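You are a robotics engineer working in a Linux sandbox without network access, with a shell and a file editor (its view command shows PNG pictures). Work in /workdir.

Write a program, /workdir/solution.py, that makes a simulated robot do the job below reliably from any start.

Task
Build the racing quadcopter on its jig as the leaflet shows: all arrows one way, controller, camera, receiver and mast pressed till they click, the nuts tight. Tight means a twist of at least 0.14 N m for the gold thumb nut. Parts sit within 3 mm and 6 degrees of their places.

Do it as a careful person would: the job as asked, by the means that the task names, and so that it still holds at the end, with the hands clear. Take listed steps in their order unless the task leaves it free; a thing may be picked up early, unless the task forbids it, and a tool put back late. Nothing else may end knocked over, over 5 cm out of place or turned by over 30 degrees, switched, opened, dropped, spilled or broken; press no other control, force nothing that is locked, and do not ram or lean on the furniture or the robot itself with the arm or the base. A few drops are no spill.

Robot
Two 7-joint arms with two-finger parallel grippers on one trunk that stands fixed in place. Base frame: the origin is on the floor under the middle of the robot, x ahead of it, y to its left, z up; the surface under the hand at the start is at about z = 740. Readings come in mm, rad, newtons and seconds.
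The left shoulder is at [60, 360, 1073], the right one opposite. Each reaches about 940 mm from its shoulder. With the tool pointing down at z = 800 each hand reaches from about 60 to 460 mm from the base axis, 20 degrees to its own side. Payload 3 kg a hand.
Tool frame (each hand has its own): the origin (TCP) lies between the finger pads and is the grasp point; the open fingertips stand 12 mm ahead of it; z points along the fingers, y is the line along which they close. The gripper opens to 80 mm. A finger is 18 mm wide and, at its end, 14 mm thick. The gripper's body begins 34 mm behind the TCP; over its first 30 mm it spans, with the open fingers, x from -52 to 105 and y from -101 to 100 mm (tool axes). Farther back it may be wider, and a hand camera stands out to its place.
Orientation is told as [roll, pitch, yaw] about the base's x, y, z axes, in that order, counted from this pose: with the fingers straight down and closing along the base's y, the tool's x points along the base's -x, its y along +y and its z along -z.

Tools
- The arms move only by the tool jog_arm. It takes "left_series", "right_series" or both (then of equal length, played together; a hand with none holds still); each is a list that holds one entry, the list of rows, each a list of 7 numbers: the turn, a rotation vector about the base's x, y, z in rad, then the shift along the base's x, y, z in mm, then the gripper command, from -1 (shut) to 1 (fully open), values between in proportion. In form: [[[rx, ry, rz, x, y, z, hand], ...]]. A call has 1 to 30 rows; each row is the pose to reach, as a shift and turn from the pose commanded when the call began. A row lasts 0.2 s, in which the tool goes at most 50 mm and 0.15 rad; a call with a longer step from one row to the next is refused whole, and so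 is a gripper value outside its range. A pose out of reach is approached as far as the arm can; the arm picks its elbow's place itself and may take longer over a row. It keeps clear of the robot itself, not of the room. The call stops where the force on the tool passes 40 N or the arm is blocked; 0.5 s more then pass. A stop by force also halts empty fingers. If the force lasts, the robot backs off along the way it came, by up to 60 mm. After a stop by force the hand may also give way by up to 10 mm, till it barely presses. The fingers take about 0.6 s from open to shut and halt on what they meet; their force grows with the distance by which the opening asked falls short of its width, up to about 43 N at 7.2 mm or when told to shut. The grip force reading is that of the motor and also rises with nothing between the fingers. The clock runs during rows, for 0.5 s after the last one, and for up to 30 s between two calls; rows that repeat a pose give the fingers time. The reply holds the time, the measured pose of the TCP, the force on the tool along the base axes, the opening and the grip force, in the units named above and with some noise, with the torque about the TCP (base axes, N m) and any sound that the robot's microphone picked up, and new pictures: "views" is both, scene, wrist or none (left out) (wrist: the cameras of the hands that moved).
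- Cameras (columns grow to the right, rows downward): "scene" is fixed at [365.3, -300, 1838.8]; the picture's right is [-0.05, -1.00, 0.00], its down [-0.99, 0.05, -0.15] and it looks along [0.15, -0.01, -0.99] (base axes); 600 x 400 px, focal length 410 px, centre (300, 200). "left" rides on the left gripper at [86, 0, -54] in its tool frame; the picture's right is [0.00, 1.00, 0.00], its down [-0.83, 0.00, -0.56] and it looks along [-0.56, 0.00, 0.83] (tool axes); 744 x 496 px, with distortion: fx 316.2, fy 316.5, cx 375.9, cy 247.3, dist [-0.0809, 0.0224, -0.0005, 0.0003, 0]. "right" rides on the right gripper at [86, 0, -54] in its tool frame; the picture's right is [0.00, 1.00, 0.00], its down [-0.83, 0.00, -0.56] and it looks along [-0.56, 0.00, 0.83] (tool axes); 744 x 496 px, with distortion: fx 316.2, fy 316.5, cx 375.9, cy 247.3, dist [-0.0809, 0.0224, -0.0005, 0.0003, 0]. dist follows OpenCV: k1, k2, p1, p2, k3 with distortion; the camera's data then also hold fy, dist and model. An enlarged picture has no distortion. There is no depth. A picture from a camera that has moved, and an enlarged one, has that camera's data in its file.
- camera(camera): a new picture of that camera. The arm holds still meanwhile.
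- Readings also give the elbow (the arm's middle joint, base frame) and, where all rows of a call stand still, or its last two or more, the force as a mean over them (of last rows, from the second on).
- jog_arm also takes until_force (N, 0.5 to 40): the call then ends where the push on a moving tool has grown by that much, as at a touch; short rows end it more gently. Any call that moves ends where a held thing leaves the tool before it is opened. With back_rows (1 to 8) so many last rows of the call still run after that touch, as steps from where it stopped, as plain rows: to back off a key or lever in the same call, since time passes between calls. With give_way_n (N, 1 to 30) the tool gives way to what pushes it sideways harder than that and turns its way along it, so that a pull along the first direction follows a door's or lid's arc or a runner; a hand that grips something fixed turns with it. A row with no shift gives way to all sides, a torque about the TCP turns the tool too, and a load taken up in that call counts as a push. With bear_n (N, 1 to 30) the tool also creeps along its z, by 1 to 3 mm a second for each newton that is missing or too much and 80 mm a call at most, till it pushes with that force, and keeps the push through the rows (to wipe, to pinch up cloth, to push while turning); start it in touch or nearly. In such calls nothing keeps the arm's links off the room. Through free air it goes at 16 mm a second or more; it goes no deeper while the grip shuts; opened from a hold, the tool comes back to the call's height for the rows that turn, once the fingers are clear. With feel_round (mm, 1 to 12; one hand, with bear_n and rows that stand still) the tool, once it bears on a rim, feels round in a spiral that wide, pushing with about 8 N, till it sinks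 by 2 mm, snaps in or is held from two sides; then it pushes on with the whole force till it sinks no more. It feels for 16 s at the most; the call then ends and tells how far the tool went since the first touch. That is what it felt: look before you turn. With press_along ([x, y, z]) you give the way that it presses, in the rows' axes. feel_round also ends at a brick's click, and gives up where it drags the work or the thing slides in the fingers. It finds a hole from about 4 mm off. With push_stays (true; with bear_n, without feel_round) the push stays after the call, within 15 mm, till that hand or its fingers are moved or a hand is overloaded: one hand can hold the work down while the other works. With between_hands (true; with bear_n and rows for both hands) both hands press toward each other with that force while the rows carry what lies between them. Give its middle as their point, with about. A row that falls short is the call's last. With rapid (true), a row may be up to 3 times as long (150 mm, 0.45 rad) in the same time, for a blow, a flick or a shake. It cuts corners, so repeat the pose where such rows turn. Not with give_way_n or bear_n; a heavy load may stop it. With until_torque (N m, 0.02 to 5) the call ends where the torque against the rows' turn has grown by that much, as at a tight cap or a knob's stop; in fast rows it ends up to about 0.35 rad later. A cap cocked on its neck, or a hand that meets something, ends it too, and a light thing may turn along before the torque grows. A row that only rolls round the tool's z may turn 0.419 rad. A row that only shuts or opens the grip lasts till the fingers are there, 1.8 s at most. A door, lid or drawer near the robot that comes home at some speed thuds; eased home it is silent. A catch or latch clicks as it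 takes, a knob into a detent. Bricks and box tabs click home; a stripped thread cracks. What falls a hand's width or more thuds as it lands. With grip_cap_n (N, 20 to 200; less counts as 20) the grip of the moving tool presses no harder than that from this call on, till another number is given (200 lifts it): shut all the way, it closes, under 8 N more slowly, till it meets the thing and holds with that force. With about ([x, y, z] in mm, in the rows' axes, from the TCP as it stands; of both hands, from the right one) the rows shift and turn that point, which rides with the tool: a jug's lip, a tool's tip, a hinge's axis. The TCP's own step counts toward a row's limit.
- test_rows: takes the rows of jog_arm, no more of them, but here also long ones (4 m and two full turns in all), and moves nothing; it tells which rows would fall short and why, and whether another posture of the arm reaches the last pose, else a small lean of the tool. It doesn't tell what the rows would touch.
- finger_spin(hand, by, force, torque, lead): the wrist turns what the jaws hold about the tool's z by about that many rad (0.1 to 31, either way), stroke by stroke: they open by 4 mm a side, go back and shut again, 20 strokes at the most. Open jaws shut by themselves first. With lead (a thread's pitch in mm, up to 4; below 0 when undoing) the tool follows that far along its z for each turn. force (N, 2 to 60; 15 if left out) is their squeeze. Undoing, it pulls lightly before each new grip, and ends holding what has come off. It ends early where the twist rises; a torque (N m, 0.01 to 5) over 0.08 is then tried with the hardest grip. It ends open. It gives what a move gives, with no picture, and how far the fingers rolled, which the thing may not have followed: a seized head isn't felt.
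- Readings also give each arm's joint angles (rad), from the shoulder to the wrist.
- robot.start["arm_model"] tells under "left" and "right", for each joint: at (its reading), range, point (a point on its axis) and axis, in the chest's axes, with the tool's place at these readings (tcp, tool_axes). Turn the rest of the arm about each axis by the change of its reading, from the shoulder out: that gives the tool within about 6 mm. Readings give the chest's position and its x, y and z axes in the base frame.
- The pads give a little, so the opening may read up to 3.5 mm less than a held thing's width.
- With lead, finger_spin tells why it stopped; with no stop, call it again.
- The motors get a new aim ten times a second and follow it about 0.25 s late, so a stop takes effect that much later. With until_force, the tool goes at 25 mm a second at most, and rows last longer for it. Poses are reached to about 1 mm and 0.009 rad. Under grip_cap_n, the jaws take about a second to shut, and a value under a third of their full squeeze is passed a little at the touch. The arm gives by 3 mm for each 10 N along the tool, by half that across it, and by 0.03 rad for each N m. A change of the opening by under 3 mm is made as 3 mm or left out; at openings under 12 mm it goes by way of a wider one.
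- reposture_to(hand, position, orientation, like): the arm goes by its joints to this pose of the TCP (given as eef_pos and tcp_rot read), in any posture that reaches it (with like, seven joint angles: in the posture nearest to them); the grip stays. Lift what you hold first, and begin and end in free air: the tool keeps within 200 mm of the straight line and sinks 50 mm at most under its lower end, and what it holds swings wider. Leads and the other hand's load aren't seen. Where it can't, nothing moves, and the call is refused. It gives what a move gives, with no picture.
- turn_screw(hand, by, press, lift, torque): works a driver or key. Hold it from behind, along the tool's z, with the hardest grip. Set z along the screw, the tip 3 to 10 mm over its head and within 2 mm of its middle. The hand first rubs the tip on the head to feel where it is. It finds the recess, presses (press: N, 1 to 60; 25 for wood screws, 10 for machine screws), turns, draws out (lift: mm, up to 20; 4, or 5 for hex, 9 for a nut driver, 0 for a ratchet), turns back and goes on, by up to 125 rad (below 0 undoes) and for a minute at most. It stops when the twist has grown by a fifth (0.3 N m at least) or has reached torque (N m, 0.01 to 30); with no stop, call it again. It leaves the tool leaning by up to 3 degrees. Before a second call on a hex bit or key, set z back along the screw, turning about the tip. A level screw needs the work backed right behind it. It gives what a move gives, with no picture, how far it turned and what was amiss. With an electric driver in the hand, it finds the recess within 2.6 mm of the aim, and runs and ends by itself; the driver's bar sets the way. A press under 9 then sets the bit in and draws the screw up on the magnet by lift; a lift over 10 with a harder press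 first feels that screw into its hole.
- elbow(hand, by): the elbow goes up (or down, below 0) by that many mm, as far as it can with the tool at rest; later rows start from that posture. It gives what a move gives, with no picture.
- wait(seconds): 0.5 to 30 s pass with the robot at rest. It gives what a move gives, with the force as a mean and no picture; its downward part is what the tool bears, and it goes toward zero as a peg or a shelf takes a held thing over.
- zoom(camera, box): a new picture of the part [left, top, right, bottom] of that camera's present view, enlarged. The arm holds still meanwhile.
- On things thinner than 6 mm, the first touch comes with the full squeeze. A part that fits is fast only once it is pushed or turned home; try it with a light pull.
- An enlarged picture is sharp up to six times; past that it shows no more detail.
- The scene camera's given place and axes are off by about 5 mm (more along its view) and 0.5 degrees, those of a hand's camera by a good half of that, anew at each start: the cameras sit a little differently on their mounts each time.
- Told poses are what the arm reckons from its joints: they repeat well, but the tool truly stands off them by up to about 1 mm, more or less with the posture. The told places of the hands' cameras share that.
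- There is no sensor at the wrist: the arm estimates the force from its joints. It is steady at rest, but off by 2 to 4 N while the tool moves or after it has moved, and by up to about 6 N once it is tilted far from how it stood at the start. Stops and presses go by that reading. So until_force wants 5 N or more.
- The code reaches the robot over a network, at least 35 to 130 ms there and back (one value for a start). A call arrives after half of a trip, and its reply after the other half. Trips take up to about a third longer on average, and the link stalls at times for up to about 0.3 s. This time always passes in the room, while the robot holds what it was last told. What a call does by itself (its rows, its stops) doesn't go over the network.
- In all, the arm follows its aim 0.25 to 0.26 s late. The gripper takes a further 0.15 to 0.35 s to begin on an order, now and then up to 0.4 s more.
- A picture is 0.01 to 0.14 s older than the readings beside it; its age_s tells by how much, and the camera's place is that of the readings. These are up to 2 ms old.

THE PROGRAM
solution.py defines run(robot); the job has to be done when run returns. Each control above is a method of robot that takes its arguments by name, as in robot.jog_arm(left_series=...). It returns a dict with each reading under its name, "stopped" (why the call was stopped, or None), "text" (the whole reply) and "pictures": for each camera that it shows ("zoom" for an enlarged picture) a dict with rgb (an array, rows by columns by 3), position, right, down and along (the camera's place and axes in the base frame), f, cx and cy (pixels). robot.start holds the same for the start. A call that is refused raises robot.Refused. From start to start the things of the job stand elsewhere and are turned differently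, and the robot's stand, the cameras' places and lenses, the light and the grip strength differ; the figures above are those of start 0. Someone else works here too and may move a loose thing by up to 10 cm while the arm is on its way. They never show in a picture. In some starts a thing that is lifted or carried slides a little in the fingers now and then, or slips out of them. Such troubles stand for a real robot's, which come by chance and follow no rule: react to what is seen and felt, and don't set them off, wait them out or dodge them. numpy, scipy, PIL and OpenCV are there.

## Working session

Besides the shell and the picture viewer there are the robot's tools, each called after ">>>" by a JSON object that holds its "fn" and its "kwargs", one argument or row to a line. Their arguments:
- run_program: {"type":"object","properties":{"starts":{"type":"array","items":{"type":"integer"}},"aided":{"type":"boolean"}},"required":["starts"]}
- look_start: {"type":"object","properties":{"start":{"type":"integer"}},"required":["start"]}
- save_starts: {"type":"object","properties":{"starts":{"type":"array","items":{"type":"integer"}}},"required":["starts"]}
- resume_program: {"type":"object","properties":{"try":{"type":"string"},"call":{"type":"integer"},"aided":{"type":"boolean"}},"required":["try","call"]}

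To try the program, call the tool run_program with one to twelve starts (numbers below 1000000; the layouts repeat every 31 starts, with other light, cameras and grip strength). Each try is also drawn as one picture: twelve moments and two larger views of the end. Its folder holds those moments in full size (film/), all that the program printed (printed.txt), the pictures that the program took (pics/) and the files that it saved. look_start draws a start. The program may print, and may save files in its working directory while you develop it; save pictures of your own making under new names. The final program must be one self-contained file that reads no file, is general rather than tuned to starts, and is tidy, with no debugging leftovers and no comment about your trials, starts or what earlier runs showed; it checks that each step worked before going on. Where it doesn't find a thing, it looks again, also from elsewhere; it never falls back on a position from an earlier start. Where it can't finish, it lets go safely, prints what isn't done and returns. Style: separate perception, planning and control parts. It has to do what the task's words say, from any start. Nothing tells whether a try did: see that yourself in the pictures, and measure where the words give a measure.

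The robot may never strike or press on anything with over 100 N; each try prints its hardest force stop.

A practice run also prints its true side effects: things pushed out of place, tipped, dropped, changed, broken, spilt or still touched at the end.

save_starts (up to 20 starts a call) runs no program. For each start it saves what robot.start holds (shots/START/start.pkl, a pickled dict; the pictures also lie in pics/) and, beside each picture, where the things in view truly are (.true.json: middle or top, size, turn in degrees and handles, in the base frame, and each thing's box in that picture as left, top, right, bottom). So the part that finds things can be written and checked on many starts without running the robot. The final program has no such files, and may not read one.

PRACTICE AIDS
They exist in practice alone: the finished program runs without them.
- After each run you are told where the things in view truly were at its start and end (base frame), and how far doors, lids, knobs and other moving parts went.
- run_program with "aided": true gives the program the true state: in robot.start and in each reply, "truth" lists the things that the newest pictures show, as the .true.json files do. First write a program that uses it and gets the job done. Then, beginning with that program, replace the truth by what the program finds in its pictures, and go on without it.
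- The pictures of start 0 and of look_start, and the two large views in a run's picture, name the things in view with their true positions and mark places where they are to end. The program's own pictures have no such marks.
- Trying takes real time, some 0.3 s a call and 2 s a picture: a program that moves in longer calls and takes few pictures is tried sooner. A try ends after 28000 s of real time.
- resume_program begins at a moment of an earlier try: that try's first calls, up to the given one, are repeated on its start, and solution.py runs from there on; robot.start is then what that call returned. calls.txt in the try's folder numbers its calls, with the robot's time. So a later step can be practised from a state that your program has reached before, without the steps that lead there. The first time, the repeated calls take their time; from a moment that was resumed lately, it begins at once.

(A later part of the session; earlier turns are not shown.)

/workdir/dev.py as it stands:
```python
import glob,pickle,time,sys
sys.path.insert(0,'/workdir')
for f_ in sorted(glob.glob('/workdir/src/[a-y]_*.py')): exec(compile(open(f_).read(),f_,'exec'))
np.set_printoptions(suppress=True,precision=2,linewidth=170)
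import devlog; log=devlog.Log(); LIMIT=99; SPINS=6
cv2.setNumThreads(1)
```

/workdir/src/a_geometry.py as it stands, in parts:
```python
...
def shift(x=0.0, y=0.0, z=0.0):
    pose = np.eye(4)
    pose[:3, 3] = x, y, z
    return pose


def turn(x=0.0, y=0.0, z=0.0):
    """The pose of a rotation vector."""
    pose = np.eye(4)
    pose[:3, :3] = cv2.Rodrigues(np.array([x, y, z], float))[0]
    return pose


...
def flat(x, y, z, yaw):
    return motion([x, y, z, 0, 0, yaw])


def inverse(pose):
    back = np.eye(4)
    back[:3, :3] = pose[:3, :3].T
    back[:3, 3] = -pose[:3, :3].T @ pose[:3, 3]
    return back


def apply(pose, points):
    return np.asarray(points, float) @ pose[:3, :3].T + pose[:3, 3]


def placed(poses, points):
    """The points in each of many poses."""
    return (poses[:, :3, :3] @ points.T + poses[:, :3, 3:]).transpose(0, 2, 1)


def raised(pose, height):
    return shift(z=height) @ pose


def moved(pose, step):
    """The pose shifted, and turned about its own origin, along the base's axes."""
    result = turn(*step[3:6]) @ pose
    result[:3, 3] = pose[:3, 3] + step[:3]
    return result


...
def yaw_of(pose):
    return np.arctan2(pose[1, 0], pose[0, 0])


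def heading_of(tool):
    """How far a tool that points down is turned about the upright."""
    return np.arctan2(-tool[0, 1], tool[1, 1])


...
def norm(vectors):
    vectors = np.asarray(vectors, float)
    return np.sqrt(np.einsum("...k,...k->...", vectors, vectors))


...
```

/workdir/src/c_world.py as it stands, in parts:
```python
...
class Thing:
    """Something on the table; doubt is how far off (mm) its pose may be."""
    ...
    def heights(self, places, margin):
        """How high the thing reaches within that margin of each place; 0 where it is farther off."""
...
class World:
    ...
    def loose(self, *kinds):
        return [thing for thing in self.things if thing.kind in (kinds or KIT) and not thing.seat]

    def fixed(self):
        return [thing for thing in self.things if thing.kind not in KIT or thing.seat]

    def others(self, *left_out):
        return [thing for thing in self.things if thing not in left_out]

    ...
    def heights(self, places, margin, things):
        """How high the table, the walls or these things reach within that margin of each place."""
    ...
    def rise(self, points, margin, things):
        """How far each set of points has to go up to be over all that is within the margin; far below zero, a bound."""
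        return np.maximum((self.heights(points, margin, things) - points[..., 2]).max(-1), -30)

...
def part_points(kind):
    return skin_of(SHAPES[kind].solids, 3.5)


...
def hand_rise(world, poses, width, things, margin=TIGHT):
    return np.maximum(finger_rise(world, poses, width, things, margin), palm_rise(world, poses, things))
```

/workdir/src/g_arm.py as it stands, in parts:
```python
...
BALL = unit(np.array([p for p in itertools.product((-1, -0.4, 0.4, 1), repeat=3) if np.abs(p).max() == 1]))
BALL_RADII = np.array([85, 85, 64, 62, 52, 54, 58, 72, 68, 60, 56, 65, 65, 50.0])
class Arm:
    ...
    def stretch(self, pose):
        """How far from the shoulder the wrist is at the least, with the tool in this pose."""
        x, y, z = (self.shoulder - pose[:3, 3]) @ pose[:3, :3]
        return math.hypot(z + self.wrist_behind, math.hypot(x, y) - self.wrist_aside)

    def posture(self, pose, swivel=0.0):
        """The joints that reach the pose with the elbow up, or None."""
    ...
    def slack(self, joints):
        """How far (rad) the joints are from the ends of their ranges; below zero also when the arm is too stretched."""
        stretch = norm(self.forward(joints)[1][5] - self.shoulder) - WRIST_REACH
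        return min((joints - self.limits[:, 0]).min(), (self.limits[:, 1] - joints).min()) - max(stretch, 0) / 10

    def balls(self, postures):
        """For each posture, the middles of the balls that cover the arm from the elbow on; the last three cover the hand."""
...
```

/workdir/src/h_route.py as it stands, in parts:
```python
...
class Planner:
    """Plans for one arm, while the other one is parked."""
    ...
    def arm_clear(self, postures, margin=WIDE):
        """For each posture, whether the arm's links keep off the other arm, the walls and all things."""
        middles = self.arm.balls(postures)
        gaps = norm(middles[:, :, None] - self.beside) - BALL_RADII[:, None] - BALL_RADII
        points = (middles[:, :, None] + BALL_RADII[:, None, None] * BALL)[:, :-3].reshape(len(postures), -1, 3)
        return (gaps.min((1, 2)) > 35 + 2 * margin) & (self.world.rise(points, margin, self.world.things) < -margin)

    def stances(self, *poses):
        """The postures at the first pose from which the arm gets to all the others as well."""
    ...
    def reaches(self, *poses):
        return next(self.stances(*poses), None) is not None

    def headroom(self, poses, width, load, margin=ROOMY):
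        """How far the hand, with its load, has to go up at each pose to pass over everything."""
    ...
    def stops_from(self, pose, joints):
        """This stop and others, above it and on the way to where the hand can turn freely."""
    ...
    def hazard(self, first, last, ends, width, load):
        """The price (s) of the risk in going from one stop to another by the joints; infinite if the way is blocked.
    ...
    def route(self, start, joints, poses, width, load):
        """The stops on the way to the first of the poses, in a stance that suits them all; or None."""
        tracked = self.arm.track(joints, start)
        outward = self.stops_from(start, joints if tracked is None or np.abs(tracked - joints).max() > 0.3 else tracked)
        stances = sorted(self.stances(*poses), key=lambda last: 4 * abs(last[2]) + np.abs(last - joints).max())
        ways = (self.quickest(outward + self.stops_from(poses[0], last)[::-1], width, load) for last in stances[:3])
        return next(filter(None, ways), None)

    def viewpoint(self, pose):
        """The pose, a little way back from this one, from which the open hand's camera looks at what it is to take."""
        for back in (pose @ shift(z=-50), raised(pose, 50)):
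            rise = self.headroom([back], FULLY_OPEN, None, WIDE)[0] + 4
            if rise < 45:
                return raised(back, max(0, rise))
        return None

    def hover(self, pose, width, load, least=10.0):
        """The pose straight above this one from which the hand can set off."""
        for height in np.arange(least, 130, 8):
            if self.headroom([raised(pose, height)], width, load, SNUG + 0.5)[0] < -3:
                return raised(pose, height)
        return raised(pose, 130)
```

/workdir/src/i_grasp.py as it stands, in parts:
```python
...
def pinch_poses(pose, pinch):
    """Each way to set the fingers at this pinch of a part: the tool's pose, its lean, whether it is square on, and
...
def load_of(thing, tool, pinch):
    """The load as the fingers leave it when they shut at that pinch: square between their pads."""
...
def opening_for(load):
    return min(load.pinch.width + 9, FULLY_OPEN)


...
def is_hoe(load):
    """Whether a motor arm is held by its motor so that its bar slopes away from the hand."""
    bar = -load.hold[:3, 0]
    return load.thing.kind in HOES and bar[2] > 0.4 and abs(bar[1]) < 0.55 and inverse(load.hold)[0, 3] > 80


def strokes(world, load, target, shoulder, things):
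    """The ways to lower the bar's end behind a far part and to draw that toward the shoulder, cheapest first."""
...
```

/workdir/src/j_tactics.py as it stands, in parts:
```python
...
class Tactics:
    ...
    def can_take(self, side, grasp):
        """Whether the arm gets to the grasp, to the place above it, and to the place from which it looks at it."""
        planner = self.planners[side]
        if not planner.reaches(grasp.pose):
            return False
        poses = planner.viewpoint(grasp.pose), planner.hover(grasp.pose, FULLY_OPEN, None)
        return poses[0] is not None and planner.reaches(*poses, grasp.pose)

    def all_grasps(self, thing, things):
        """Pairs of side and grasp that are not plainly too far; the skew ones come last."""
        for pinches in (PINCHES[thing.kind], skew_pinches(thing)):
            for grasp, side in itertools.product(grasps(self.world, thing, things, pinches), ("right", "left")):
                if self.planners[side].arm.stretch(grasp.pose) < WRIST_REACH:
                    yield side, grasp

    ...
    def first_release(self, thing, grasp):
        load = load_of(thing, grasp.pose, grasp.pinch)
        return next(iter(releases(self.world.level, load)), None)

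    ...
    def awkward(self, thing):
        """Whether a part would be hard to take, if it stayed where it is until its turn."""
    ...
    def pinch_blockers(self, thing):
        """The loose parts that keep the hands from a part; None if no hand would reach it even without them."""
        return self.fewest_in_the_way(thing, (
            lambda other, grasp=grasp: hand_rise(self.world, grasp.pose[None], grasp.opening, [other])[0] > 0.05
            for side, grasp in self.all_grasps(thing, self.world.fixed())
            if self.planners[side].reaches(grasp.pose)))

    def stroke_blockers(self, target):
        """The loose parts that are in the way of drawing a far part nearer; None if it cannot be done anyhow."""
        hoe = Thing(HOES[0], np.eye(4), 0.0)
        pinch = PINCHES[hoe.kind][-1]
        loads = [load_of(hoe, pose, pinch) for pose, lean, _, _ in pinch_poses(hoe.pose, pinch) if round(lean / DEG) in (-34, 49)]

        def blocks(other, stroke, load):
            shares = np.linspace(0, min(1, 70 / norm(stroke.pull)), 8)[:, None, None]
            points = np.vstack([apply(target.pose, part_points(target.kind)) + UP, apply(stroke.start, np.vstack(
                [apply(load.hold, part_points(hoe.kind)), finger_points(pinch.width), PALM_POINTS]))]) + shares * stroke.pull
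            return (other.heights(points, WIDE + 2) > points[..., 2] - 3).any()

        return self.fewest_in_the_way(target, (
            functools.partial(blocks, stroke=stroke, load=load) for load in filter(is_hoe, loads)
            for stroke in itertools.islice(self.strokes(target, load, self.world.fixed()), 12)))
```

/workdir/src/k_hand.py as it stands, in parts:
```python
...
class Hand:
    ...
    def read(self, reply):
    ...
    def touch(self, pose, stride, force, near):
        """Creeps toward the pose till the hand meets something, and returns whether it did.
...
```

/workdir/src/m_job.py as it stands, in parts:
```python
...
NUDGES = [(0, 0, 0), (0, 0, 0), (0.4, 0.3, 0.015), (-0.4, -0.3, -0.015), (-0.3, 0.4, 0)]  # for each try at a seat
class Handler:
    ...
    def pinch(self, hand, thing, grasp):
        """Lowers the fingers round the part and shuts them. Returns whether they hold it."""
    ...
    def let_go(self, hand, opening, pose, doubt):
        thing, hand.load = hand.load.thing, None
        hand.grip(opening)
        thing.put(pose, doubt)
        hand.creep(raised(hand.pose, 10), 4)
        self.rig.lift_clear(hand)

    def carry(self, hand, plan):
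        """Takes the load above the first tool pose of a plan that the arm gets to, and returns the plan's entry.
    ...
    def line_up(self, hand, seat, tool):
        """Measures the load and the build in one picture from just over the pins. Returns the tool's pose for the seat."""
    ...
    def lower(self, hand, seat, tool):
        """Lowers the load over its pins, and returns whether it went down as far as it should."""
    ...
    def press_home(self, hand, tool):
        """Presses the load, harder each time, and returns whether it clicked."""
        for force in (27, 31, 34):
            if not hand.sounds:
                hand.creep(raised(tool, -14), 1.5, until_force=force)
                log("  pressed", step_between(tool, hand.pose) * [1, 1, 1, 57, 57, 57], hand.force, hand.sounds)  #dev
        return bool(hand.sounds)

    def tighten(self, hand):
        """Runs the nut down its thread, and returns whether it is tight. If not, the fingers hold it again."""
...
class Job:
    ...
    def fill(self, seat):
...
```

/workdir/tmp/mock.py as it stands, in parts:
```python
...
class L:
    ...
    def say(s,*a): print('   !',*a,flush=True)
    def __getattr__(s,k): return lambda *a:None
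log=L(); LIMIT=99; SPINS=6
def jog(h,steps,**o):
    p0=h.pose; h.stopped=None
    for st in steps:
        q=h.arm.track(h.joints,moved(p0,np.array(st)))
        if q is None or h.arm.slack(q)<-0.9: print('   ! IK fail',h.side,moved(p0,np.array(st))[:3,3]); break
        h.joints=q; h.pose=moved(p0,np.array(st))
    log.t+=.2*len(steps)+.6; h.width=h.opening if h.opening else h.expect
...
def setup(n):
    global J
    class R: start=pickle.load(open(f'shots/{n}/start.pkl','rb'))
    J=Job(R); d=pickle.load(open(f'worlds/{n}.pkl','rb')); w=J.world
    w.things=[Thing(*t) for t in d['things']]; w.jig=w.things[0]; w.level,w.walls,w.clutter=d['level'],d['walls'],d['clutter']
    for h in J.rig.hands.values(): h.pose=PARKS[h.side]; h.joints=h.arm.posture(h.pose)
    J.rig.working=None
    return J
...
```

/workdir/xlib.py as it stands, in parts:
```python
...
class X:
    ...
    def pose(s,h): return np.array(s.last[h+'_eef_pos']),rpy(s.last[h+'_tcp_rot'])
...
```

```bash
cd /workdir && export OMP_NUM_THREADS=1 && cat > tmp/e2.py <<'EOF'
import sys; sys.path.insert(0,'tmp'); from sub import sub
sub('l_','''        hand.load = measured if score > 0.35 else load
        points = part_points(load.thing.kind)
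        return norm(''','''        hand.load = measured if score > 0.4 else load._replace(pinch=load.pinch._replace(skew=True))
        points = part_points(load.thing.kind)
        return norm(''')
sub('l_','''"""Measures how the part lies in the fingers, and returns whether that is much as it was thought to be."""''',
'''"""Measures how the part lies in the fingers, and returns whether that is much as it was thought to be.

        A part that cannot be made out counts as held askew.
        """''')
sub('m_','''        thing, skew = hand.load.thing, hand.load.pinch.skew
        entry = self.carry(''','''        thing, entry = hand.load.thing, self.carry(''')
sub('m_','''        self.let_go(hand, opening_for(hand.load), rest, 2.0)
        if skew:''','''        load = hand.load
        self.let_go(hand, opening_for(load), rest, 2.0)
        if load.pinch.skew:''')
sub('m_','''    def lower(self, hand, seat, tool):
        """Lowers the load over its pins, and returns whether it went down as far as it should."""
''','''    def lower(self, hand, seat, tool, feel):
        """Lowers the load over its pins, feeling round for them if need be and allowed. Returns whether it went down."""
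''')
sub('m_','''            hand.touch(raised(tool, -2.5), 3, 9, proud)
''','''            hand.touch(raised(tool, -2.5), 3, 9, proud)
        elif feel and hand.pose[2, 3] > proud:
            hand.jog(np.zeros((2, 6)), bear_n=9, feel_round=3)
            log.say("felt", seat.kind, (hand.pose - tool)[:3, 3], hand.stopped)  #dev
            tool[:2, 3] = hand.pose[:2, 3]
''')
sub('m_','''        for x, y, yaw in NUDGES:
            tool = self.line_up(hand, seat, tool)
            if hand_rise(world, tool[None], opening, world.others(thing))[0] > 2:
                log.say("slid too far", seat.kind)  #dev
                break
            if self.lower(hand, seat, moved(tool, [x, y, 0, 0, 0, yaw])):
                if seat.fastening is None or (self.press_home(hand, tool) if seat.fastening == "click" else self.tighten(hand)):
                    self.let_go(hand, opening, world.jig.pose @ seat.pose, 0.0)
''','''        home = world.jig.pose @ seat.pose
        for number, nudge in enumerate(NUDGES):
            tool = moved(self.line_up(hand, seat, tool), [0, 0, 0, 0, 0, nudge])
            seated = shift(*(home - tool @ hand.load.hold)[:3, 3]) @ tool
            if hand.load.pinch.skew or hand_rise(world, seated[None], opening, world.others(thing))[0] > 2:
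                log.say("slid too far", seat.kind)  #dev
                break
            tool = moved(tool, np.r_[OFFSET, 0, 0, 0, 0])  #dev
            if self.lower(hand, seat, tool, number > 0 or any(OFFSET)):
                if seat.fastening is None or (self.press_home(hand, tool) if seat.fastening == "click" else self.tighten(hand)):
                    self.let_go(hand, opening, home, 0.0)
''')
sub('m_','''NUDGES = [(0, 0, 0), (0, 0, 0), (0.4, 0.3, 0.015), (-0.4, -0.3, -0.015), (-0.3, 0.4, 0)]  # for each try at a seat''',
'''NUDGES = (0.0, 0.0, 0.015, -0.015)  # how far the part is turned from where it seems to fit, at each try''')
EOF
python3 tmp/e2.py; sed -i 's/LIMIT=99; SPINS=6/LIMIT=99; SPINS=6; OFFSET=(0,0)/' dev.py tmp/mock.py; grep -n "def set_down" -A8 src/m_job.py;  cat tmp/mockA.txt tmp/mockB.txt | cut -c1-250 | grep -v "^==" | grep -n -i "fail\|!  *\| ! " | head; grep -c sim tmp/mock[AB].txt
```

```text
89:    def set_down(self, hand, goal, avoid=()):
90-        """Puts the load on a free spot of the table."""
91-        thing, entry = hand.load.thing, self.carry(hand, lambda: ((tool, 10, pose) for tool, pose in self.tactics.ways_to_be_rid_of(
92-            hand.side, hand.load, hand.pose, goal, avoid)))
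93-        if entry is None:
94-            raise Unfinished(f"there is no place to set the {thing.kind} down")
95-        tool, planned, rest = entry
96-        log("set down", thing.kind, rest[:3, 3], round(np.arcsin(tool[2, 0]) / DEG), round(heading_of(tool) / DEG))  #dev
97-        sunk = np.subtract(*(apply(pose, thing.shape.corners)[:, 2].min() for pose in (planned, tool @ hand.load.hold)))
10:   ! travel right no route [ 646. -379.  798.] [ 895. -499.  853.]
18:   ! travel right no route [ 572. -387.  797.] [ 874. -478.  842.]
tmp/mockA.txt:9
tmp/mockB.txt:9
```

```bash
cd /workdir && export OMP_NUM_THREADS=1 && python3 tmp/mock.py 0 && cat > solution.py <<'EOF'
exec(open('/workdir/dev.py').read())
SPINS=0
import os
if os.getcwd().endswith('start93'): OFFSET=(1.3,-1.6)
EOF
sleep 100; cat tmp/mockA.txt tmp/mockB.txt | cut -c1-250 | tail -42
```

```text
== 0
   bottomp:l>-26 nut:r>49!690 powerbo:r~-15 receive:r~ camera:r>-26 camera:r>-26 sim 636 cpu 16
== 11
   FAILED the power board cannot be reached 6
   standof:r> control:r>-26!709 bottomp:l> sim 242 cpu 11
== 12
   topplat:r> orangea:r>40 whitear:r> camera:r>-26 standof:l>-26 standof:r>-34 mast:l> sim 673 cpu 14
== 13
   whitear:r-26 HOE(controller,82,21,707) bottomp:l> whitear:r> deckpla:l> powerbo:r> receive:r>-15 camera:r>-26 standof:l>-34 mast:l> sim 732 cpu 18
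== 14
   topplat:r> nut:r>-15 nut:r>-15 orangea:r28 HOE(white arm,81,26,681) bottomp:l> orangea:r>40 receive:r~ camera:r> camera:r>-26 standof:l> nut:l> mast:l>-26 sim 781 cpu 21
== 15
== 16
   standof:r> standof:r> nut:r>49 nut:r>-15 nut:r>-15 bottomp:l> whitear:r>-15 whitear:r>-15 powerbo:r>49 receive:r~ camera:r~-26 camera:r>-26 standof:l>-26 mast:l> sim 829 cpu 18
== 17
   receive:r~55 nut:r>-15 powerbo:r~-26!690 whitear:r>-15 camera:l>-26 standof:l>-15 topplat:l> mast:l>-26 sim 717 cpu 12
== 18
   standof:r> nut:r>-15 nut:r>-15 bottomp:l> orangea:r>15 deckpla:l> control:r>28!694 camera:r>-26 standof:r>-26 mast:l>15 sim 702 cpu 14
== 19
   deckpla:r> mast:l>49!693 bottomp:l> orangea:r> control:r~-15 receive:r~ camera:r>49 standof:r>-15 standof:l>15 nut:r>15 sim 731 cpu 24
== 20
   standof:r> orangea:r40 HOE(power board,114,38,673) orangea:r49 HOE(nut,114,21,653) bottomp:r>-26 whitear:r> deckpla:l> camera:r>-26 standof:l>!692 nut:r>-15 sim 737 cpu 23
== 21
   standof:r> topplat:r> nut:r> whitear:r40 HOE(power board,82,21,686) whitear:r>15 powerbo:r>-15 receive:r>-15 camera:r>49 standof:r>-15 standof:l> nut:l> nut:r>-15 mast:l> sim 812 cpu 18
== 22
   standof:r> mast:r>49!705 orangea:r28 HOE(receiver,58,21,709) powerbo:r~40!700 receive:r~-26 camera:r> camera:r>-26 standof:l>!689 standof:l>-15 sim 716 cpu 16
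== 23
   ! travel right no route [ 572. -387.  797.] [ 874. -478.  842.]
   nut:r>49!695 standof:l>40!704 whitear:r40 whitear:r40 HOE(camera,114,26,701) orangea:r> powerbo:r> receive:r>15 camera:r> camera:r>-26 standof:l> standof:l> nut:r>15 mast:l>-15 sim 814 cpu 24
== 24
   camera:r~40!706 bottomp:l>-15 orangea:r>-15!689 orangea:r> camera:r>-26 standof:r>15 standof:l>-15 mast:l>-34!690 sim 697 cpu 14
== 25
   standof:r> standof:r> whitear:r>-26 bottomp:l>!690 deckpla:l> receive:r~49 camera:r> camera:r>-26 mast:l> sim 706 cpu 14
== 26
   bottomp:l>!690 whitear:r> deckpla:r> camera:r~-26 camera:r>-26 standof:r>15 standof:l> nut:r>-26 nut:r>-15 mast:l>15 sim 739 cpu 23
== 27
   deckpla:r> nut:r>-15 nut:r>-26!697 bottomp:r> powerbo:r>40 camera:r>49 camera:r>-26 standof:l> standof:l>-15 standof:r>-26 topplat:r> nut:l> mast:l>-34 sim 775 cpu 20
== 28
   standof:r> orangea:r28 HOE(nut,42,26,704) bottomp:l> orangea:r> whitear:r> deckpla:r> powerbo:r~-15 camera:r>49 nut:r>-26 nut:r>-15 nut:r>15 mast:l>-15 sim 779 cpu 21
== 29
   standof:r> standof:l>55 orangea:r28 HOE(nut,42,21,682) nut:r>-26!701 bottomp:l> whitear:r> deckpla:r> powerbo:r> camera:r>-26 standof:l>-34 nut:r>-26 mast:l> sim 770 cpu 20
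== 30
   FAILED the standoff cannot be reached 13
   standof:r> whitear:r28 HOE(nut,114,21,679) bottomp:l> powerbo:r> receive:r~ camera:r>-15 standof:l>-15 sim 510 cpu 22
```

```bash
cd /workdir && export OMP_NUM_THREADS=1 && python3 tmp/mock.py -v 30 | cut -c1-150 | tail -32; python3 tmp/wmap.py 30 11; head -22 tmp/mockA.txt | tail -8 | cut -c1-250
```

```text
   swivel -0.3
take orange arm right direct [46.  0.  2.] 0.37 [ 651.47 -342.26  752.85] 0 -86 516
take orange arm right direct [46.  0.  2.] 0.33 [ 443.75 -274.64  752.86] 0 -85 325
take white arm right direct [46.  0.  2.] 0.36 [ 721.31 -330.9   752.86] 0 95 585
take white arm right direct [46.  0.  2.] 0.85 [ 548.46 -329.78  752.85] 0 -31 417
take deck plate right direct [0. 0. 2.] 0.32 [452.26 -82.29 751.86] 0 -53 409
take power board right relay [-4.  0.  4.] 1.61 [ 654.29 -460.45  752.86] 0 -70 527
set down power board [ 658.26 -318.64  739.55] 0 -70
take power board right direct [0 0 5] 0.04 [ 658.26 -318.64  752.85] 0 20 524
   swivel -0.3
   swivel -0.3
   swivel -0.3
take controller right direct [0 0 5] 0.03 [ 555.62 -439.99  752.86] 0 -116 429
take receiver right skew [-5. -5.  8.] 2.5 [ 448.6  -474.91  754.94] 0 -75 336
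set down receiver [ 571.29 -319.12  739.55] 0 -75
take receiver right direct [0 0 9] 0.0 [ 571.29 -319.12  755.55] 0 -29 439
   swivel -0.3
   swivel -0.3
   swivel -0.3
take camera right relay [ 0.  0. 14.] 0.39 [ 363.33 -358.81  758.47] -15 -135 274
set down camera [ 465.95 -233.37  739.55] -8 -135
   swivel 0.3
   swivel 0.3
take camera right direct [ 0.  0. 14.] 0.0 [ 465.95 -233.37  761.05] 0 -135 353
take standoff right direct [ 0  0 24] 0.0 [458.76  36.18 770.97] 0 92 483
take standoff right direct [ 0  0 24] 0.0 [394.1   44.84 770.55] 0 76 447
take standoff left relay [ 0  0 24] 0.39 [822.28 153.65 771.25] -15 1 665
set down standoff [474.1  -55.16 739.55] -15 1
take standoff right direct [ 0  0 24] 0.0 [474.1  -55.16 770.55] 0 1 437
blocked standoff [907. 144. 754.] []
   FAILED the standoff cannot be reached 13
   standof:r> whitear:r28 HOE(nut,114,21,679) bottomp:l> powerbo:r> receive:r~ camera:r>-15 standof:l>-15 sim 510 cpu 23
== 7
   standof:r> nut:r>-15 whitear:r40 HOE(power board,82,26,672) bottomp:l> whitear:r>28 control:r>-15 camera:r>49 mast:l>-15!689 sim 678 cpu 17
== 8
   standof:r> control:r> powerbo:r>-26!695 standof:l>-34!709 bottomp:r> camera:r~ camera:r>-26 standof:r>-34 nut:r>-15 mast:l>-15 sim 725 cpu 18
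== 9
   ! travel right no route [ 646. -379.  798.] [ 895. -499.  853.]
   ! travel right no route [387.  35. 797.] [ 902. -484.  835.]
   ! travel right no route [387.  35. 797.] [ 902. -484.  835.]
```

View /workdir/tmp/o.png

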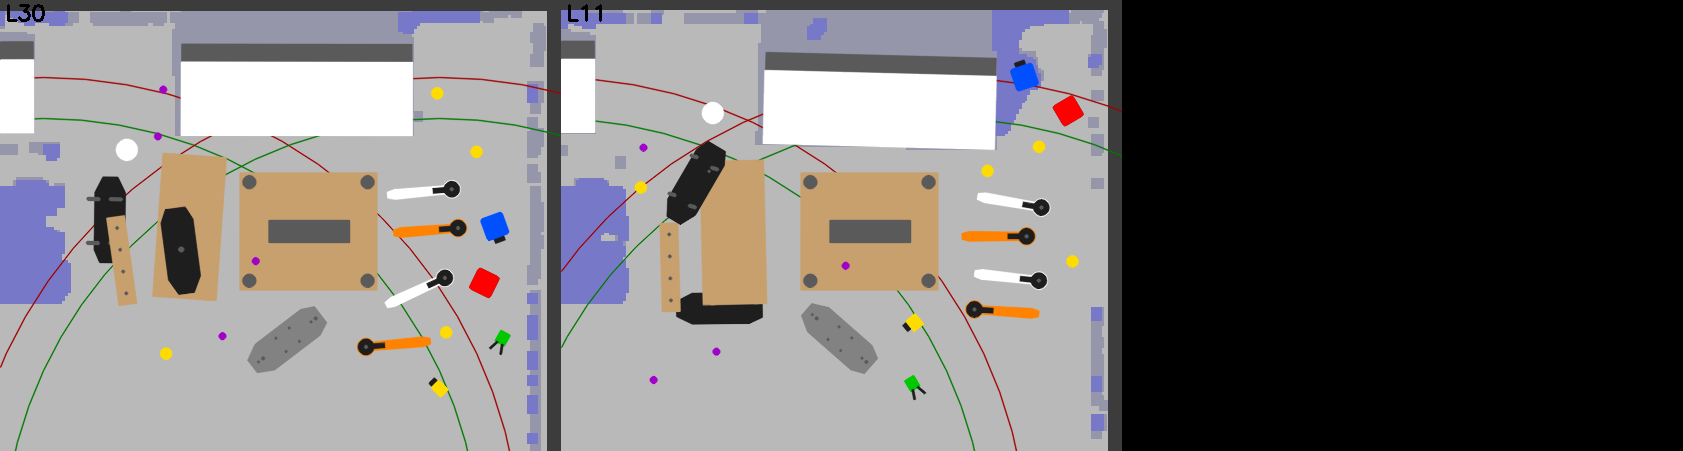

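```bash
cd /workdir && export OMP_NUM_THREADS=1 && python3 tmp/mock.py -v 30 | grep -v swivel | cut -c1-150 | head -14; cat > tmp/d3.py <<'EOF'
import sys; A=sys.argv[1:]; sys.argv=sys.argv[:1]; __name__='x'
exec(open('/workdir/tmp/mock.py').read())
J=setup(int(A[0])); w=J.world; T=J.tactics
th=min(w.loose(),key=lambda t:norm(t.middle[:2]-[float(A[1]),float(A[2])])); print(th.kind,th.middle,'awkward',T.awkward(th))
for side,g in list(T.all_grasps(th,w.others(th)))[:30]:
    p=T.planners[side]; vp=p.viewpoint(g.pose); hv=p.hover(g.pose,80,None)
    print(side,g.pinch.point,round(np.arcsin(g.pose[2,0])/DEG),round(heading_of(g.pose)/DEG),round(p.arm.stretch(g.pose)),'roomy',g.roomy,'reach',p.reaches(g.pose),'vp',vp is not None and p.reaches(vp),'hover',round((hv-g.pose)[2,3]),p.reaches(hv),'take',T.can_take(side,g),'rel',bool(T.first_release(th,g)), 'route', vp is not None and bool(p.route(PARKS[side],p.arm.posture(PARKS[side]),[vp,g.pose],80,None)))
print('pinch blockers',T.pinch_blockers(th),'stroke blockers',T.stroke_blockers(th))
EOF
python3 tmp/d3.py 30 907 144
```

```text
== 30
tidy standoff [595. -24. 761.]
take standoff right relay [ 0  0 24] 0.0 [595.16 -24.38 776.75] 0 1 550
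set down standoff [394.1   44.84 739.55] 0 1
tidy nut [ 900. -354.  745.]
blocked nut [ 900. -354.  745.] []
take white arm right direct [96  0 17] 2.73 [ 564.49 -367.91  765.45] 28 -50 499
stroke nut [ 900. -354.  745.] [-114.   -1.   -0.] 21 679
set down white arm [ 588.06 -353.17  739.55] 28 164
tidy standoff [907. 144. 754.]
blocked standoff [907. 144. 754.] None
tidy standoff [907. 144. 754.]
blocked standoff [907. 144. 754.] None
tidy standoff [907. 144. 754.]
standoff [907.11 143.79 754.34] awkward True
left (0, 0, 24) 55 132 702 roomy False reach False vp True hover 106 True take False rel True route False
pinch blockers None stroke blockers None
```

```bash
cd /workdir && export OMP_NUM_THREADS=1 && cat >> tmp/d3.py <<'EOF'
for side,g in list(T.all_grasps(th,w.others(th)))[:3]:
    p=T.planners[side]
    for s in SWIVELS:
        q=p.arm.posture(g.pose,s)
        if q is None: print(s,None); continue
        m=p.arm.balls(q[None]); pts=(m[:, :, None] + BALL_RADII[:, None, None] * BALL)[0,:-3]
        print(s,q,round(p.arm.slack(q),2),[round(float(w.rise(x,ROOMY,w.things))) for x in pts])
print(p.arm.limits.T)
EOF
python3 tmp/d3.py 30 907 144; git -C /workdir status 2>/dev/null | head -1; grep -n "BALL_RADII =" bak/src_ctx8_start/g_arm.py
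```

```text
standoff [907.11 143.79 754.34] awkward True
left (0, 0, 24) 55 132 702 roomy False reach False vp True hover 106 True take False rel True route False
pinch blockers None stroke blockers None
0.0 [0.22 1.38 0.   0.8  1.38 0.5  1.4 ] 0.35 [-30, -30, -30, -30, -12, -30, -30, -30, -30, -30, -30]
-0.3 [ 0.35  1.4  -0.3   0.8   1.67  0.61  1.4 ] 0.33 [-30, -30, -30, -30, -12, -30, -30, -30, -30, -30, -30]
0.3 [0.09 1.39 0.3  0.82 1.05 0.39 1.45] 0.34 [-30, -30, -30, -30, -12, -30, -30, -30, -30, -30, -30]
-0.65 [ 0.49  1.46 -0.65  0.81  1.99  0.73  1.43] 0.27 [-30, -30, -30, -30, -12, -30, -30, -30, -30, -30, -30]
0.65 [-0.08  1.46  0.65  0.88  0.53  0.27  1.63] 0.27 [-30, -30, -23, -30, -12, -30, -30, -30, -30, -30, -30]
[[-2.86 -1.73 -2.86  0.1  -2.86 -0.58 -3.65]
 [ 2.86  1.73  2.86  3.04  2.86  3.12  2.08]]
```

```bash
cd /workdir && export OMP_NUM_THREADS=1 && python3 - <<'EOF'
import sys; sys.path.insert(0,'tmp'); from sub import sub
sub('h_','self.world.rise(points, margin, self.world.things) < -margin)','self.world.rise(points, margin, self.world.things) < -WIDE)')
EOF
cat > tmp/d1.py <<'EOF'
import sys; A=sys.argv[1:]; sys.argv=sys.argv[:1]; __name__='x'
exec(open('/workdir/tmp/mock.py').read())
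J=setup(int(A[0])); w=world=J.world; T=J.tactics
target=min(w.loose(),key=lambda t:norm(t.middle[:2]-[float(A[1]),float(A[2])])); print(target.kind,target.middle,[(t.pose[:2,3],yaw_of(t.pose)/DEG,t.doubt) for t in w.things if t.kind=='leaflet'],w.walls)
hoe = Thing(HOES[0], np.eye(4), 0.0); pinch = PINCHES[hoe.kind][-1]
loads = [(round(lean/DEG),load_of(hoe, pose, pinch)) for pose, lean, _, _ in pinch_poses(hoe.pose, pinch)]
loads=[l for l in loads if is_hoe(l[1])]
p=T.planners['right']; shoulder=p.arm.shoulder; things=w.fixed(); res=[]
for lean,load in loads:
    home, points = np.arctan2(*(shoulder - target.middle)[1::-1]), apply(target.pose, part_points(target.kind))
    bar, tip = apply(load.hold, part_points(load.thing.kind)), SHAPES[load.thing.kind].corners[:, 0].min()
    aim=apply(target.pose,PINCHES[target.kind][0].point)
    for aside in range(-20,75,10):
        frame = flat(*aim[:2], target.low[2], home + aside * DEG)
        pulls = np.arange(8, 121, 8)
        path = world.heights(points[:, :2] + pulls[:, None, None] * frame[:2, 0], WIDE, things).max(1) < target.low[2] + 1
        length = pulls[np.cumprod(path) > 0].max(initial=0) - 12
        band = apply(inverse(frame), points); band = band[np.abs(band[:, 1]) < 10]
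        for slope in np.array([38, 32, 26, 21,16]) * DEG:
            behind = (band[:, 0] - (band[:, 2] + 0.5) / np.tan(slope)).min() - 2
            start = frame @ shift(behind, 0, 2.5) @ turn(y=-slope) @ shift(-tip) @ inverse(load.hold)
            poses = np.array([shift(*frame[:3, 0] * pull) @ start for pull in np.linspace(0, max(length,0) + 6, 12)])
            h=hand_rise(world, poses, load.pinch.width, things, WIDE); b=world.rise(placed(poses, bar), WIDE, things)
            res.append((lean,round(np.arctan2(*load.hold[[1,2],0][::1]*-1)/DEG),aside,round(slope/DEG),length,round(h[0]),round(b[0]),int(np.cumprod((h<-2)&(b<-1)).sum()),round(p.arm.stretch(start))))
res=np.array(res); print(len(res)); ok=res[(res[:,7]>2)]; print(ok[np.argsort(ok[:,8])][:14]); ok=res[res[:,8]<710]; print(ok[np.argsort(ok[:,5])][:14])
EOF
python3 tmp/d1.py 11 934 -501
```

```text
power board [ 934.16 -500.9   743.7 ] [(array([830.05, 489.08]), np.float64(0.021761205907858627), 2), (array([ 804.3 , -237.45]), np.float64(-1.4792964403111633), 2)] [(array([ 0., -1.,  0.]), np.float64(653.4750337941421)), (array([ 1., -0.,  0.]), np.float64(1052.3472053832188))]
1400
[[ 55  35  10  16 108  -6  -3  12 685]
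 [ 55  35  10  21 108 -16  -3  12 690]
 [ 55  35  10  26 108 -15  -3  12 700]
 [ 49  37  10  21 108  -2  -3  12 701]
 [ 55  35  10  32 108  -8  -3  12 717]
 [ 40  42  20  16 108 -21  -3   3 725]
 [ 40  42  20  21 108 -23  -3   3 734]
 [-34 -46  20  21 108  -7  -3   6 747]
 [ 40  42  20  26 108 -22  -3   3 748]
 [ 40 -23  70  38 108  -3  -3   4 751]
 [-34 -46  30  16 108 -28  -3   3 752]
 [-34  26  70  32 108  -8  -3   3 754]
 [-26 -31  40  16 108  -8  -3   3 757]
 [-34 -46  30  21 108 -28  -3   3 761]]
[[ 55  35  10  21 108 -16  -3  12 690]
 [ 55  35  10  26 108 -15  -3  12 700]
 [ 55  35  10  16 108  -6  -3  12 685]
 [ 55  18  20  21 108  -4  -3   2 682]
 [ 55  18  20  26 108  -3  -3   2 691]
 [ 49  37  10  21 108  -2  -3  12 701]
 [ 55  18  20  16 108   4  -3   0 678]
 [ 49  37  10  16 108   6  -3   0 694]
 [ 55  18  20  32 108   8  -3   0 707]
 [ 49  20  20  21 108   9  -3   0 692]
 [ 55 -35  70  32 108   9  -3   0 698]
 [ 55   0  30  21 108  12  -3   0 676]
 [ 49  20  20  26 108  12  -3   0 703]
 [ 55   0  30  26 108  13  -3   0 683]]
```

```bash
cd /workdir && export OMP_NUM_THREADS=1 && sed -i 's/if round(lean \/ DEG) in (-34, 49)\]/if round(lean \/ DEG) in (-34, 49, 55)]/' src/j_tactics.py && python3 tmp/mock.py -v 11 | grep -v swivel | cut -c1-170 | head -24; python3 tmp/mock.py 30
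```

```text
== 11
tidy standoff [ 587. -177.  761.]
take standoff right relay [ 0  0 24] 0.0 [ 586.96 -177.11  776.72] 0 5 478
set down standoff [444.35 -55.48 739.18] 0 5
tidy controller [ 869. -582.  744.]
take controller right relay [0 0 5] 2.86 [ 868.57 -581.82  755.21] -26 -60 709
set down controller [374.35 -80.48 739.18] -26 -90
tidy power board [ 934. -501.  744.]
blocked power board [ 934. -501.  744.] None
tidy power board [ 934. -501.  744.]
blocked power board [ 934. -501.  744.] None
tidy power board [ 934. -501.  744.]
blocked power board [ 934. -501.  744.] None
tidy power board [ 934. -501.  744.]
blocked power board [ 934. -501.  744.] None
tidy power board [ 934. -501.  744.]
blocked power board [ 934. -501.  744.] None
tidy power board [ 934. -501.  744.]
blocked power board [ 934. -501.  744.] None
tidy power board [ 934. -501.  744.]
blocked power board [ 934. -501.  744.] None
tidy power board [ 934. -501.  744.]
blocked power board [ 934. -501.  744.] None
tidy power board [ 934. -501.  744.]
== 30
   standof:r> whitear:r28 HOE(nut,114,21,679) standof:l>55!702 bottomp:l>23 powerbo:r> receive:r~ camera:r>-15 standof:l>-15 mast:l> sim 723 cpu 20
```

```bash
cd /workdir && export OMP_NUM_THREADS=1 && cat >> tmp/d1.py <<'EOF'
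for lean,load in loads:
    if lean in (49,55):
        for st in strokes(w,load,target,shoulder,things):
            if p.arm.stretch(st.start)<710:
                print(lean,st.start[:3,3],st.pull,p.arm.stretch(st.start),p.arm.stretch(raised(st.start,40)),p.reaches(st.start),p.reaches(st.start,raised(st.start,40)),p.reaches(st.start,shift(*st.pull)@st.start))
                for s in SWIVELS:
                    q=p.arm.posture(st.start,s)
                    if q is None: print(s,None); continue
                    m=p.arm.balls(q[None]); pts=(m[:, :, None] + BALL_RADII[:, None, None] * BALL)[0,:-3]
                    print('  ',s,q,round(p.arm.slack(q),2),[round(float(w.rise(x,ROOMY,w.things))) for x in pts])
EOF
python3 tmp/d1.py 11 934 -501 | tail -n +31 | head -26
```

```text
49 [ 880.95 -504.68  808.77] [-113.99   -1.68    0.  ] 700.5144890993488 695.6049402218476 False False False
   0.0 [-0.25  1.22  0.    0.9   0.66  0.85  2.03] 0.05 [-30, -30, -30, -30, -30, -30, 9000, -30, -30, -30, -30]
   -0.3 [-0.1   1.24 -0.3   0.87  0.98  0.93  1.96] 0.12 [-30, -30, -30, -30, -30, -30, 9000, -30, -30, -30, -30]
   0.3 [-0.4   1.23  0.3   0.92  0.32  0.78  2.15] -0.07 [-30, -30, -30, -30, -30, -30, 9000, -30, -30, -30, -30]
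   -0.65 [ 0.04  1.32 -0.65  0.85  1.33  1.06  1.91] 0.17 [-30, -30, -30, -30, -30, -30, 9000, -30, -30, -30, -30]
   0.65 [-0.58  1.32  0.65  0.93 -0.14  0.77  2.32] -0.24 [-30, -30, -30, -30, -30, -30, 9000, -30, -30, -30, -30]
55 [ 881.15 -505.2   817.58] [-113.99   -1.68    0.  ] 699.8207078926891 695.2253188687744 False False False
   0.0 [-0.25  1.2   0.    0.9   0.71  0.87  2.03] 0.04 [-30, -30, -30, -30, -30, -30, 9015, -30, -30, -30, -30]
   -0.3 [-0.11  1.23 -0.3   0.88  1.02  0.96  1.96] 0.11 [-30, -30, -30, -30, -30, -30, 9015, -30, -30, -30, -30]
   0.3 [-0.41  1.22  0.3   0.93  0.37  0.8   2.14] -0.06 [-30, -30, -30, -30, -30, -30, 9015, -30, -30, -30, -30]
   -0.65 [ 0.04  1.31 -0.65  0.86  1.36  1.08  1.92] 0.16 [-30, -30, -30, -30, -30, -30, 9015, -30, -30, -30, -30]
   0.65 [-0.59  1.3   0.65  0.94 -0.08  0.77  2.31] -0.23 [-30, -30, -30, -30, -30, -30, 9015, -30, -30, -30, -30]
55 [ 880.02 -505.21  808.81] [-113.99   -1.68    0.  ] 689.9109978881795 684.1108487545055 False False False
   0.0 [-0.25  1.17  0.    1.    0.84  0.76  1.88] 0.19 [-30, -30, -30, -30, -30, -30, 9033, -30, -30, -30, -30]
   -0.3 [-0.09  1.2  -0.3   0.97  1.14  0.87  1.82] 0.26 [-30, -30, -30, -30, -30, -30, 9033, -30, -30, -30, -30]
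   0.3 [-0.42  1.19  0.3   1.02  0.49  0.68  2.  ] 0.08 [-30, -30, -30, -30, -30, -30, 9033, -30, -30, -30, -30]
   -0.65 [ 0.07  1.28 -0.65  0.96  1.47  1.01  1.78] 0.3 [-30, -30, -30, -30, -30, -30, 9033, -30, -30, -30, -30]
   0.65 [-0.62  1.28  0.65  1.04 -0.    0.63  2.21] -0.13 [-30, -30, -30, -30, -30, -30, 9033, -30, -30, -30, -30]
```

```bash
cd /workdir && export OMP_NUM_THREADS=1 && sed -i 's/\[round(float(w.rise(x,ROOMY,w.things))) for x in pts\])$/(w.walls[0][1]-(pts@w.walls[0][0]).max(1)).round())/' tmp/d1.py && python3 tmp/d1.py 11 934 -501 | tail -n +31 | head -26; python3 - <<'EOF'
import pickle,json,glob
for n in (11,): 
    t=json.load(open(glob.glob(f'/workdir/shots/{n}/pics/*scene*.true.json')[0]))
    t=t if isinstance(t,list) else t.get('things',t)
    for x in t:
        if 'leaflet' in x['name'] or 'power' in x['name'] or 'controller' in x['name']: print({k:v for k,v in x.items() if k!='box'})
EOF
```

```text
49 [ 880.95 -504.68  808.77] [-113.99   -1.68    0.  ] 700.5144890993488 695.6049402218476 False False False
   0.0 [-0.25  1.22  0.    0.9   0.66  0.85  2.03] 0.05 [184.  97.  68. 119.  58.  31.   3. 134. 129. 142. 143.]
   -0.3 [-0.1   1.24 -0.3   0.87  0.98  0.93  1.96] 0.12 [205. 120.  73. 120.  58.  31.   3. 152. 143. 151. 147.]
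   0.3 [-0.4   1.23  0.3   0.92  0.32  0.78  2.15] -0.07 [156.  74.  61. 117.  58.  31.   3. 112. 112. 131. 137.]
   -0.65 [ 0.04  1.32 -0.65  0.85  1.33  1.06  1.91] 0.17 [219. 147.  75. 121.  58.  31.   3. 169. 156. 160. 151.]
   0.65 [-0.58  1.32  0.65  0.93 -0.14  0.77  2.32] -0.24 [119.  51.  49. 111.  58.  31.   3.  85.  90. 116. 127.]
55 [ 881.15 -505.2   817.58] [-113.99   -1.68    0.  ] 699.8207078926891 695.2253188687744 False False False
   0.0 [-0.25  1.2   0.    0.9   0.71  0.87  2.03] 0.04 [181.  94.  63. 111.  53.  24.  -6. 130. 125. 136. 135.]
   -0.3 [-0.11  1.23 -0.3   0.88  1.02  0.96  1.96] 0.11 [202. 117.  66. 112.  53.  24.  -6. 149. 139. 145. 139.]
   0.3 [-0.41  1.22  0.3   0.93  0.37  0.8   2.14] -0.06 [154.  72.  56. 109.  53.  24.  -6. 109. 108. 126. 130.]
   -0.65 [ 0.04  1.31 -0.65  0.86  1.36  1.08  1.92] 0.16 [217. 145.  69. 112.  53.  24.  -6. 166. 152. 153. 143.]
   0.65 [-0.59  1.3   0.65  0.94 -0.08  0.77  2.31] -0.23 [117.  49.  45. 104.  53.  24.  -6.  83.  86. 111. 120.]
55 [ 880.02 -505.21  808.81] [-113.99   -1.68    0.  ] 689.9109978881795 684.1108487545055 False False False
   0.0 [-0.25  1.17  0.    1.    0.84  0.76  1.88] 0.19 [184.  97.  70. 111.  53.  24.  -6. 134. 128. 137. 134.]
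   -0.3 [-0.09  1.2  -0.3   0.97  1.14  0.87  1.82] 0.26 [209. 124.  73. 111.  53.  24.  -6. 156. 144. 146. 138.]
   0.3 [-0.42  1.19  0.3   1.02  0.49  0.68  2.  ] 0.08 [152.  70.  64. 111.  53.  24.  -6. 109. 109. 125. 129.]
   -0.65 [ 0.07  1.28 -0.65  0.96  1.47  1.01  1.78] 0.3 [229. 157.  75. 110.  53.  24.  -6. 177. 160. 157. 143.]
   0.65 [-0.62  1.28  0.65  1.04 -0.    0.63  2.21] -0.13 [108.  41.  51. 107.  53.  24.  -6.  77.  83. 109. 121.]
{'name': 'blue power board', 'centre': [934.0, -501.0, 744.0], 'size': [50.0, 41.0, 9.0], 'yaw': -161.0, 'tilt': 0, 'foot_top_z': [740.0, 749.0]}
{'name': 'red flight controller', 'centre': [869.0, -581.0, 745.0], 'size': [41.0, 41.0, 10.0], 'yaw': 120.0, 'tilt': 0, 'foot_top_z': [740.0, 750.0]}
```

```bash
cd /workdir && export OMP_NUM_THREADS=1 && python3 - <<'EOF'
import sys; sys.path.insert(0,'tmp'); from sub import sub
sub('h_','''    def arm_clear(self, postures, margin=WIDE):
        """For each posture, whether the arm's links keep off the other arm, the walls and all things."""
        middles = self.arm.balls(postures)
        gaps = norm(middles[:, :, None] - self.beside) - BALL_RADII[:, None] - BALL_RADII
        points = (middles[:, :, None] + BALL_RADII[:, None, None] * BALL)[:, :-3].reshape(len(postures), -1, 3)
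        return (gaps.min((1, 2)) > 35 + 2 * margin) & (self.world.rise(points, margin, self.world.things) < -WIDE)
''','''    def arm_clear(self, postures, sway=0.0):
        """For each posture, whether the arm keeps off the other arm, the walls and all things, if its elbow sways so far."""
        middles, radii = self.arm.balls(postures), BALL_RADII + sway * BALL_SWAYS
        gaps = norm(middles[:, :, None] - self.beside) - radii[:, None] - BALL_RADII
        points = (middles[:, :, None] + radii[:, None, None] * BALL)[:, :-3].reshape(len(postures), -1, 3)
        return (gaps.min((1, 2)) > 43 + sway) & (self.world.rise(points, WIDE, self.world.things) < -WIDE)
''')
sub('h_','if self.arm_clear(np.array(postures), ROOMY).all():','if self.arm_clear(np.array(postures), 8.0).all():')
sub('g_','''65, 65, 50.0])
''','''65, 65, 50.0])
BALL_SWAYS = np.array([1, 1, 0.5, 0.5, 0.1, 0.1, 0.1, 1, 1, 0.8, 0.6, 0, 0, 0])  # how much each one moves with the elbow
''')
EOF
python3 tmp/mock.py 30 23 & python3 tmp/mock.py 9 11; wait
```

```text
== 9
== 30
   ! travel right no route [ 646. -379.  798.] [ 895. -499.  853.]
   ! travel right no route [388.  35. 797.] [ 897. -499.  844.]
   standof:r> whitear:r28 HOE(nut,114,21,679) standof:l>55!702 bottomp:l>23 powerbo:r> receive:r~ camera:r>-15 standof:l>-15 mast:l> sim 723 cpu 21
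== 23
   ! travel right no route [388.  35. 797.] [ 897. -499.  844.]
   ! travel right no route [ 572. -387.  797.] [ 874. -478.  842.]
   ! travel right no route [388.  35. 797.] [ 897. -499.  844.]
   ! travel right no route [388.  35. 797.] [ 897. -499.  844.]
   ! travel right no route [388.  35. 797.] [ 897. -499.  844.]
   nut:r>49!695 standof:l>40!704 whitear:r40 whitear:r40 HOE(camera,114,26,701) orangea:r> powerbo:r> receive:r>15 camera:r> camera:r>-26 standof:l> standof:l> nut:r>15 mast:l>-15 sim 814 cpu 26
   ! travel right no route [388.  35. 797.] [ 897. -499.  844.]
   ! travel right no route [388.  35. 797.] [ 897. -499.  844.]
   ! travel right no route [388.  35. 797.] [ 897. -499.  844.]
   FAILED the camera cannot be reached 9
   bottomp:r> standof:r> orangea:r49 orangea:r55 orangea:r55 orangea:r55 orangea:r55 orangea:r55 orangea:r55 orangea:r55 orangea:r55 orangea:r>15 powerbo:r> receive:r>49 sim 496 cpu 67
== 11
   FAILED the power board cannot be reached 6
   standof:r> control:r>-26!709 bottomp:l> sim 242 cpu 14
```

```bash
cd /workdir && export OMP_NUM_THREADS=1 && cat > tmp/d2.py <<'EOF'
import sys; A=sys.argv[1:]; sys.argv=sys.argv[:1]; __name__='x'
exec(open('/workdir/tmp/mock.py').read())
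_r=Planner.route
def route(p,start,joints,poses,width,load):
    r=_r(p,start,joints,poses,width,load)
    if r is None:
        w=p.world; print('NO ROUTE',poses[0][:3,3],poses[1][:3,3],'axis',poses[0][:3,2],'close',poses[0][:3,1],[round(p.arm.stretch(x)) for x in poses],w.walls[0][1],[t.pose[:2,3] for t in w.things if t.kind=='leaflet'])
        for last in p.stances(*poses):
            st=p.stops_from(poses[0],last); print(' stance',last)
            for s in st: print('    ',(s.pose-poses[0])[:3,3].round(),s.joints,p.arm_clear(s.joints[None])[0],p.headroom([s.pose],width,load,SNUG).round(),p.headroom([s.pose],width,load).round(),p.hazard(s,st[0],(start,poses[0]),width,load))
            break
        else: print('no stance',[p.reaches(x) for x in poses])
        sys.exit()
    return r
Planner.route=route
setup(int(A[0]))
for seat in SEATS: J.fill(seat)
EOF
python3 tmp/d2.py 9 & python3 tmp/d2.py 23 > tmp/x.txt; wait; cat tmp/x.txt; python3 tmp/wmap.py 9 23
```

```text
NO ROUTE [ 895.37 -498.68  852.97] [ 895.37 -498.68  827.97] axis [ 0.33 -0.01 -0.94] close [ 0.36 -0.92  0.14] [697, 699, 665] 652.8822368547601 [array([829.05, 489.1 ]), array([ 829.19, -220.13])]
 stance [-0.51  1.23  0.65  0.93 -0.71  0.81 -3.46]
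     [0. 0. 0.] [-0.51  1.23  0.65  0.93 -0.71  0.81 -3.46] True [-24.] [94.] 0.0
     [ 0.  0. 45.] [-0.51  1.15  0.65  0.96 -0.67  0.86 -3.47] True [-28.] [49.] 0.0
     [  0.   0. 120.] [-0.5   1.05  0.65  0.93 -0.6   0.97 -3.5 ] True [-28.] [-18.] 0.0
     [-154.  123.    0.] [-0.67  0.74  0.65  1.88 -0.94  0.44 -2.94] True [-25.] [-10.] inf
     [-154.  123.   45.] [-0.66  0.63  0.65  1.91 -0.76  0.47 -3.05] True [-28.] [-18.] inf
     [-154.  123.  120.] [-0.64  0.46  0.65  1.92 -0.5   0.55 -3.23] True [-28.] [-18.] inf
     [-154.  123.  220.] [-0.62  0.3   0.65  1.85 -0.27  0.73 -3.38] True [-28.] [-18.] inf
     [-385.  309.    0.] [-0.42  0.27  0.65  2.51 -1.28  0.25 -2.11] True [-19.] [-10.] inf
     [-385.  309.   45.] [-0.37  0.08  0.65  2.6  -0.8   0.21 -2.5 ] True [-28.] [-18.] inf
     [-385.  309.  120.] [-0.26 -0.19  0.65  2.64 -0.08  0.34 -3.06] True [-28.] [-18.] inf
     [-385.  309.  220.] [-0.27 -0.42  0.65  2.53  0.19  0.65 -3.29] True [-28.] [-18.] inf
NO ROUTE [ 873.52 -477.98  841.92] [ 873.52 -477.98  816.92] axis [ 0.21  0.18 -0.96] close [ 0.28 -0.95 -0.11] [699, 701, 592] 653.2555053756572 [array([ 821.07, -197.34]), array([829.46, 489.45])]
 stance [-0.51  1.23  0.65  0.93 -0.46  0.94 -3.47]
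     [0. 0. 0.] [-0.51  1.23  0.65  0.93 -0.46  0.94 -3.47] True [-25.] [-5.] 0.0
     [ 0.  0. 45.] [-0.52  1.15  0.65  0.95 -0.43  0.99 -3.47] True [-28.] [-18.] 0.0
     [  0.   0. 120.] [-0.51  1.06  0.65  0.91 -0.38  1.11 -3.47] True [-28.] [-18.] 0.0
     [-145.  115.    0.] [-0.66  0.74  0.65  1.89 -0.47  0.47 -3.19] True [2.] [32.] inf
     [-145.  115.   45.] [-0.65  0.63  0.65  1.91 -0.33  0.52 -3.27] True [-28.] [-13.] inf
     [-145.  115.  120.] [-0.64  0.47  0.65  1.9  -0.15  0.65 -3.37] True [-28.] [-18.] inf
     [-145.  115.  220.] [-0.63  0.32  0.65  1.81 -0.01  0.86 -3.43] True [-28.] [-18.] inf
     [-363.  288.    0.] [-0.46  0.33  0.65  2.57 -0.69  0.08 -2.58] True [-19.] [-9.] inf
     [-363.  288.   45.] [-0.29  0.11  0.65  2.63  0.17  0.16 -3.23] True [-28.] [-18.] inf
     [-363.  288.  120.] [-0.27 -0.14  0.65  2.6   0.42  0.42 -3.38] True [-28.] [-18.] inf
     [-363.  288.  220.] [-0.33 -0.38  0.65  2.49  0.49  0.75 -3.42] True [-28.] [-18.] inf
```

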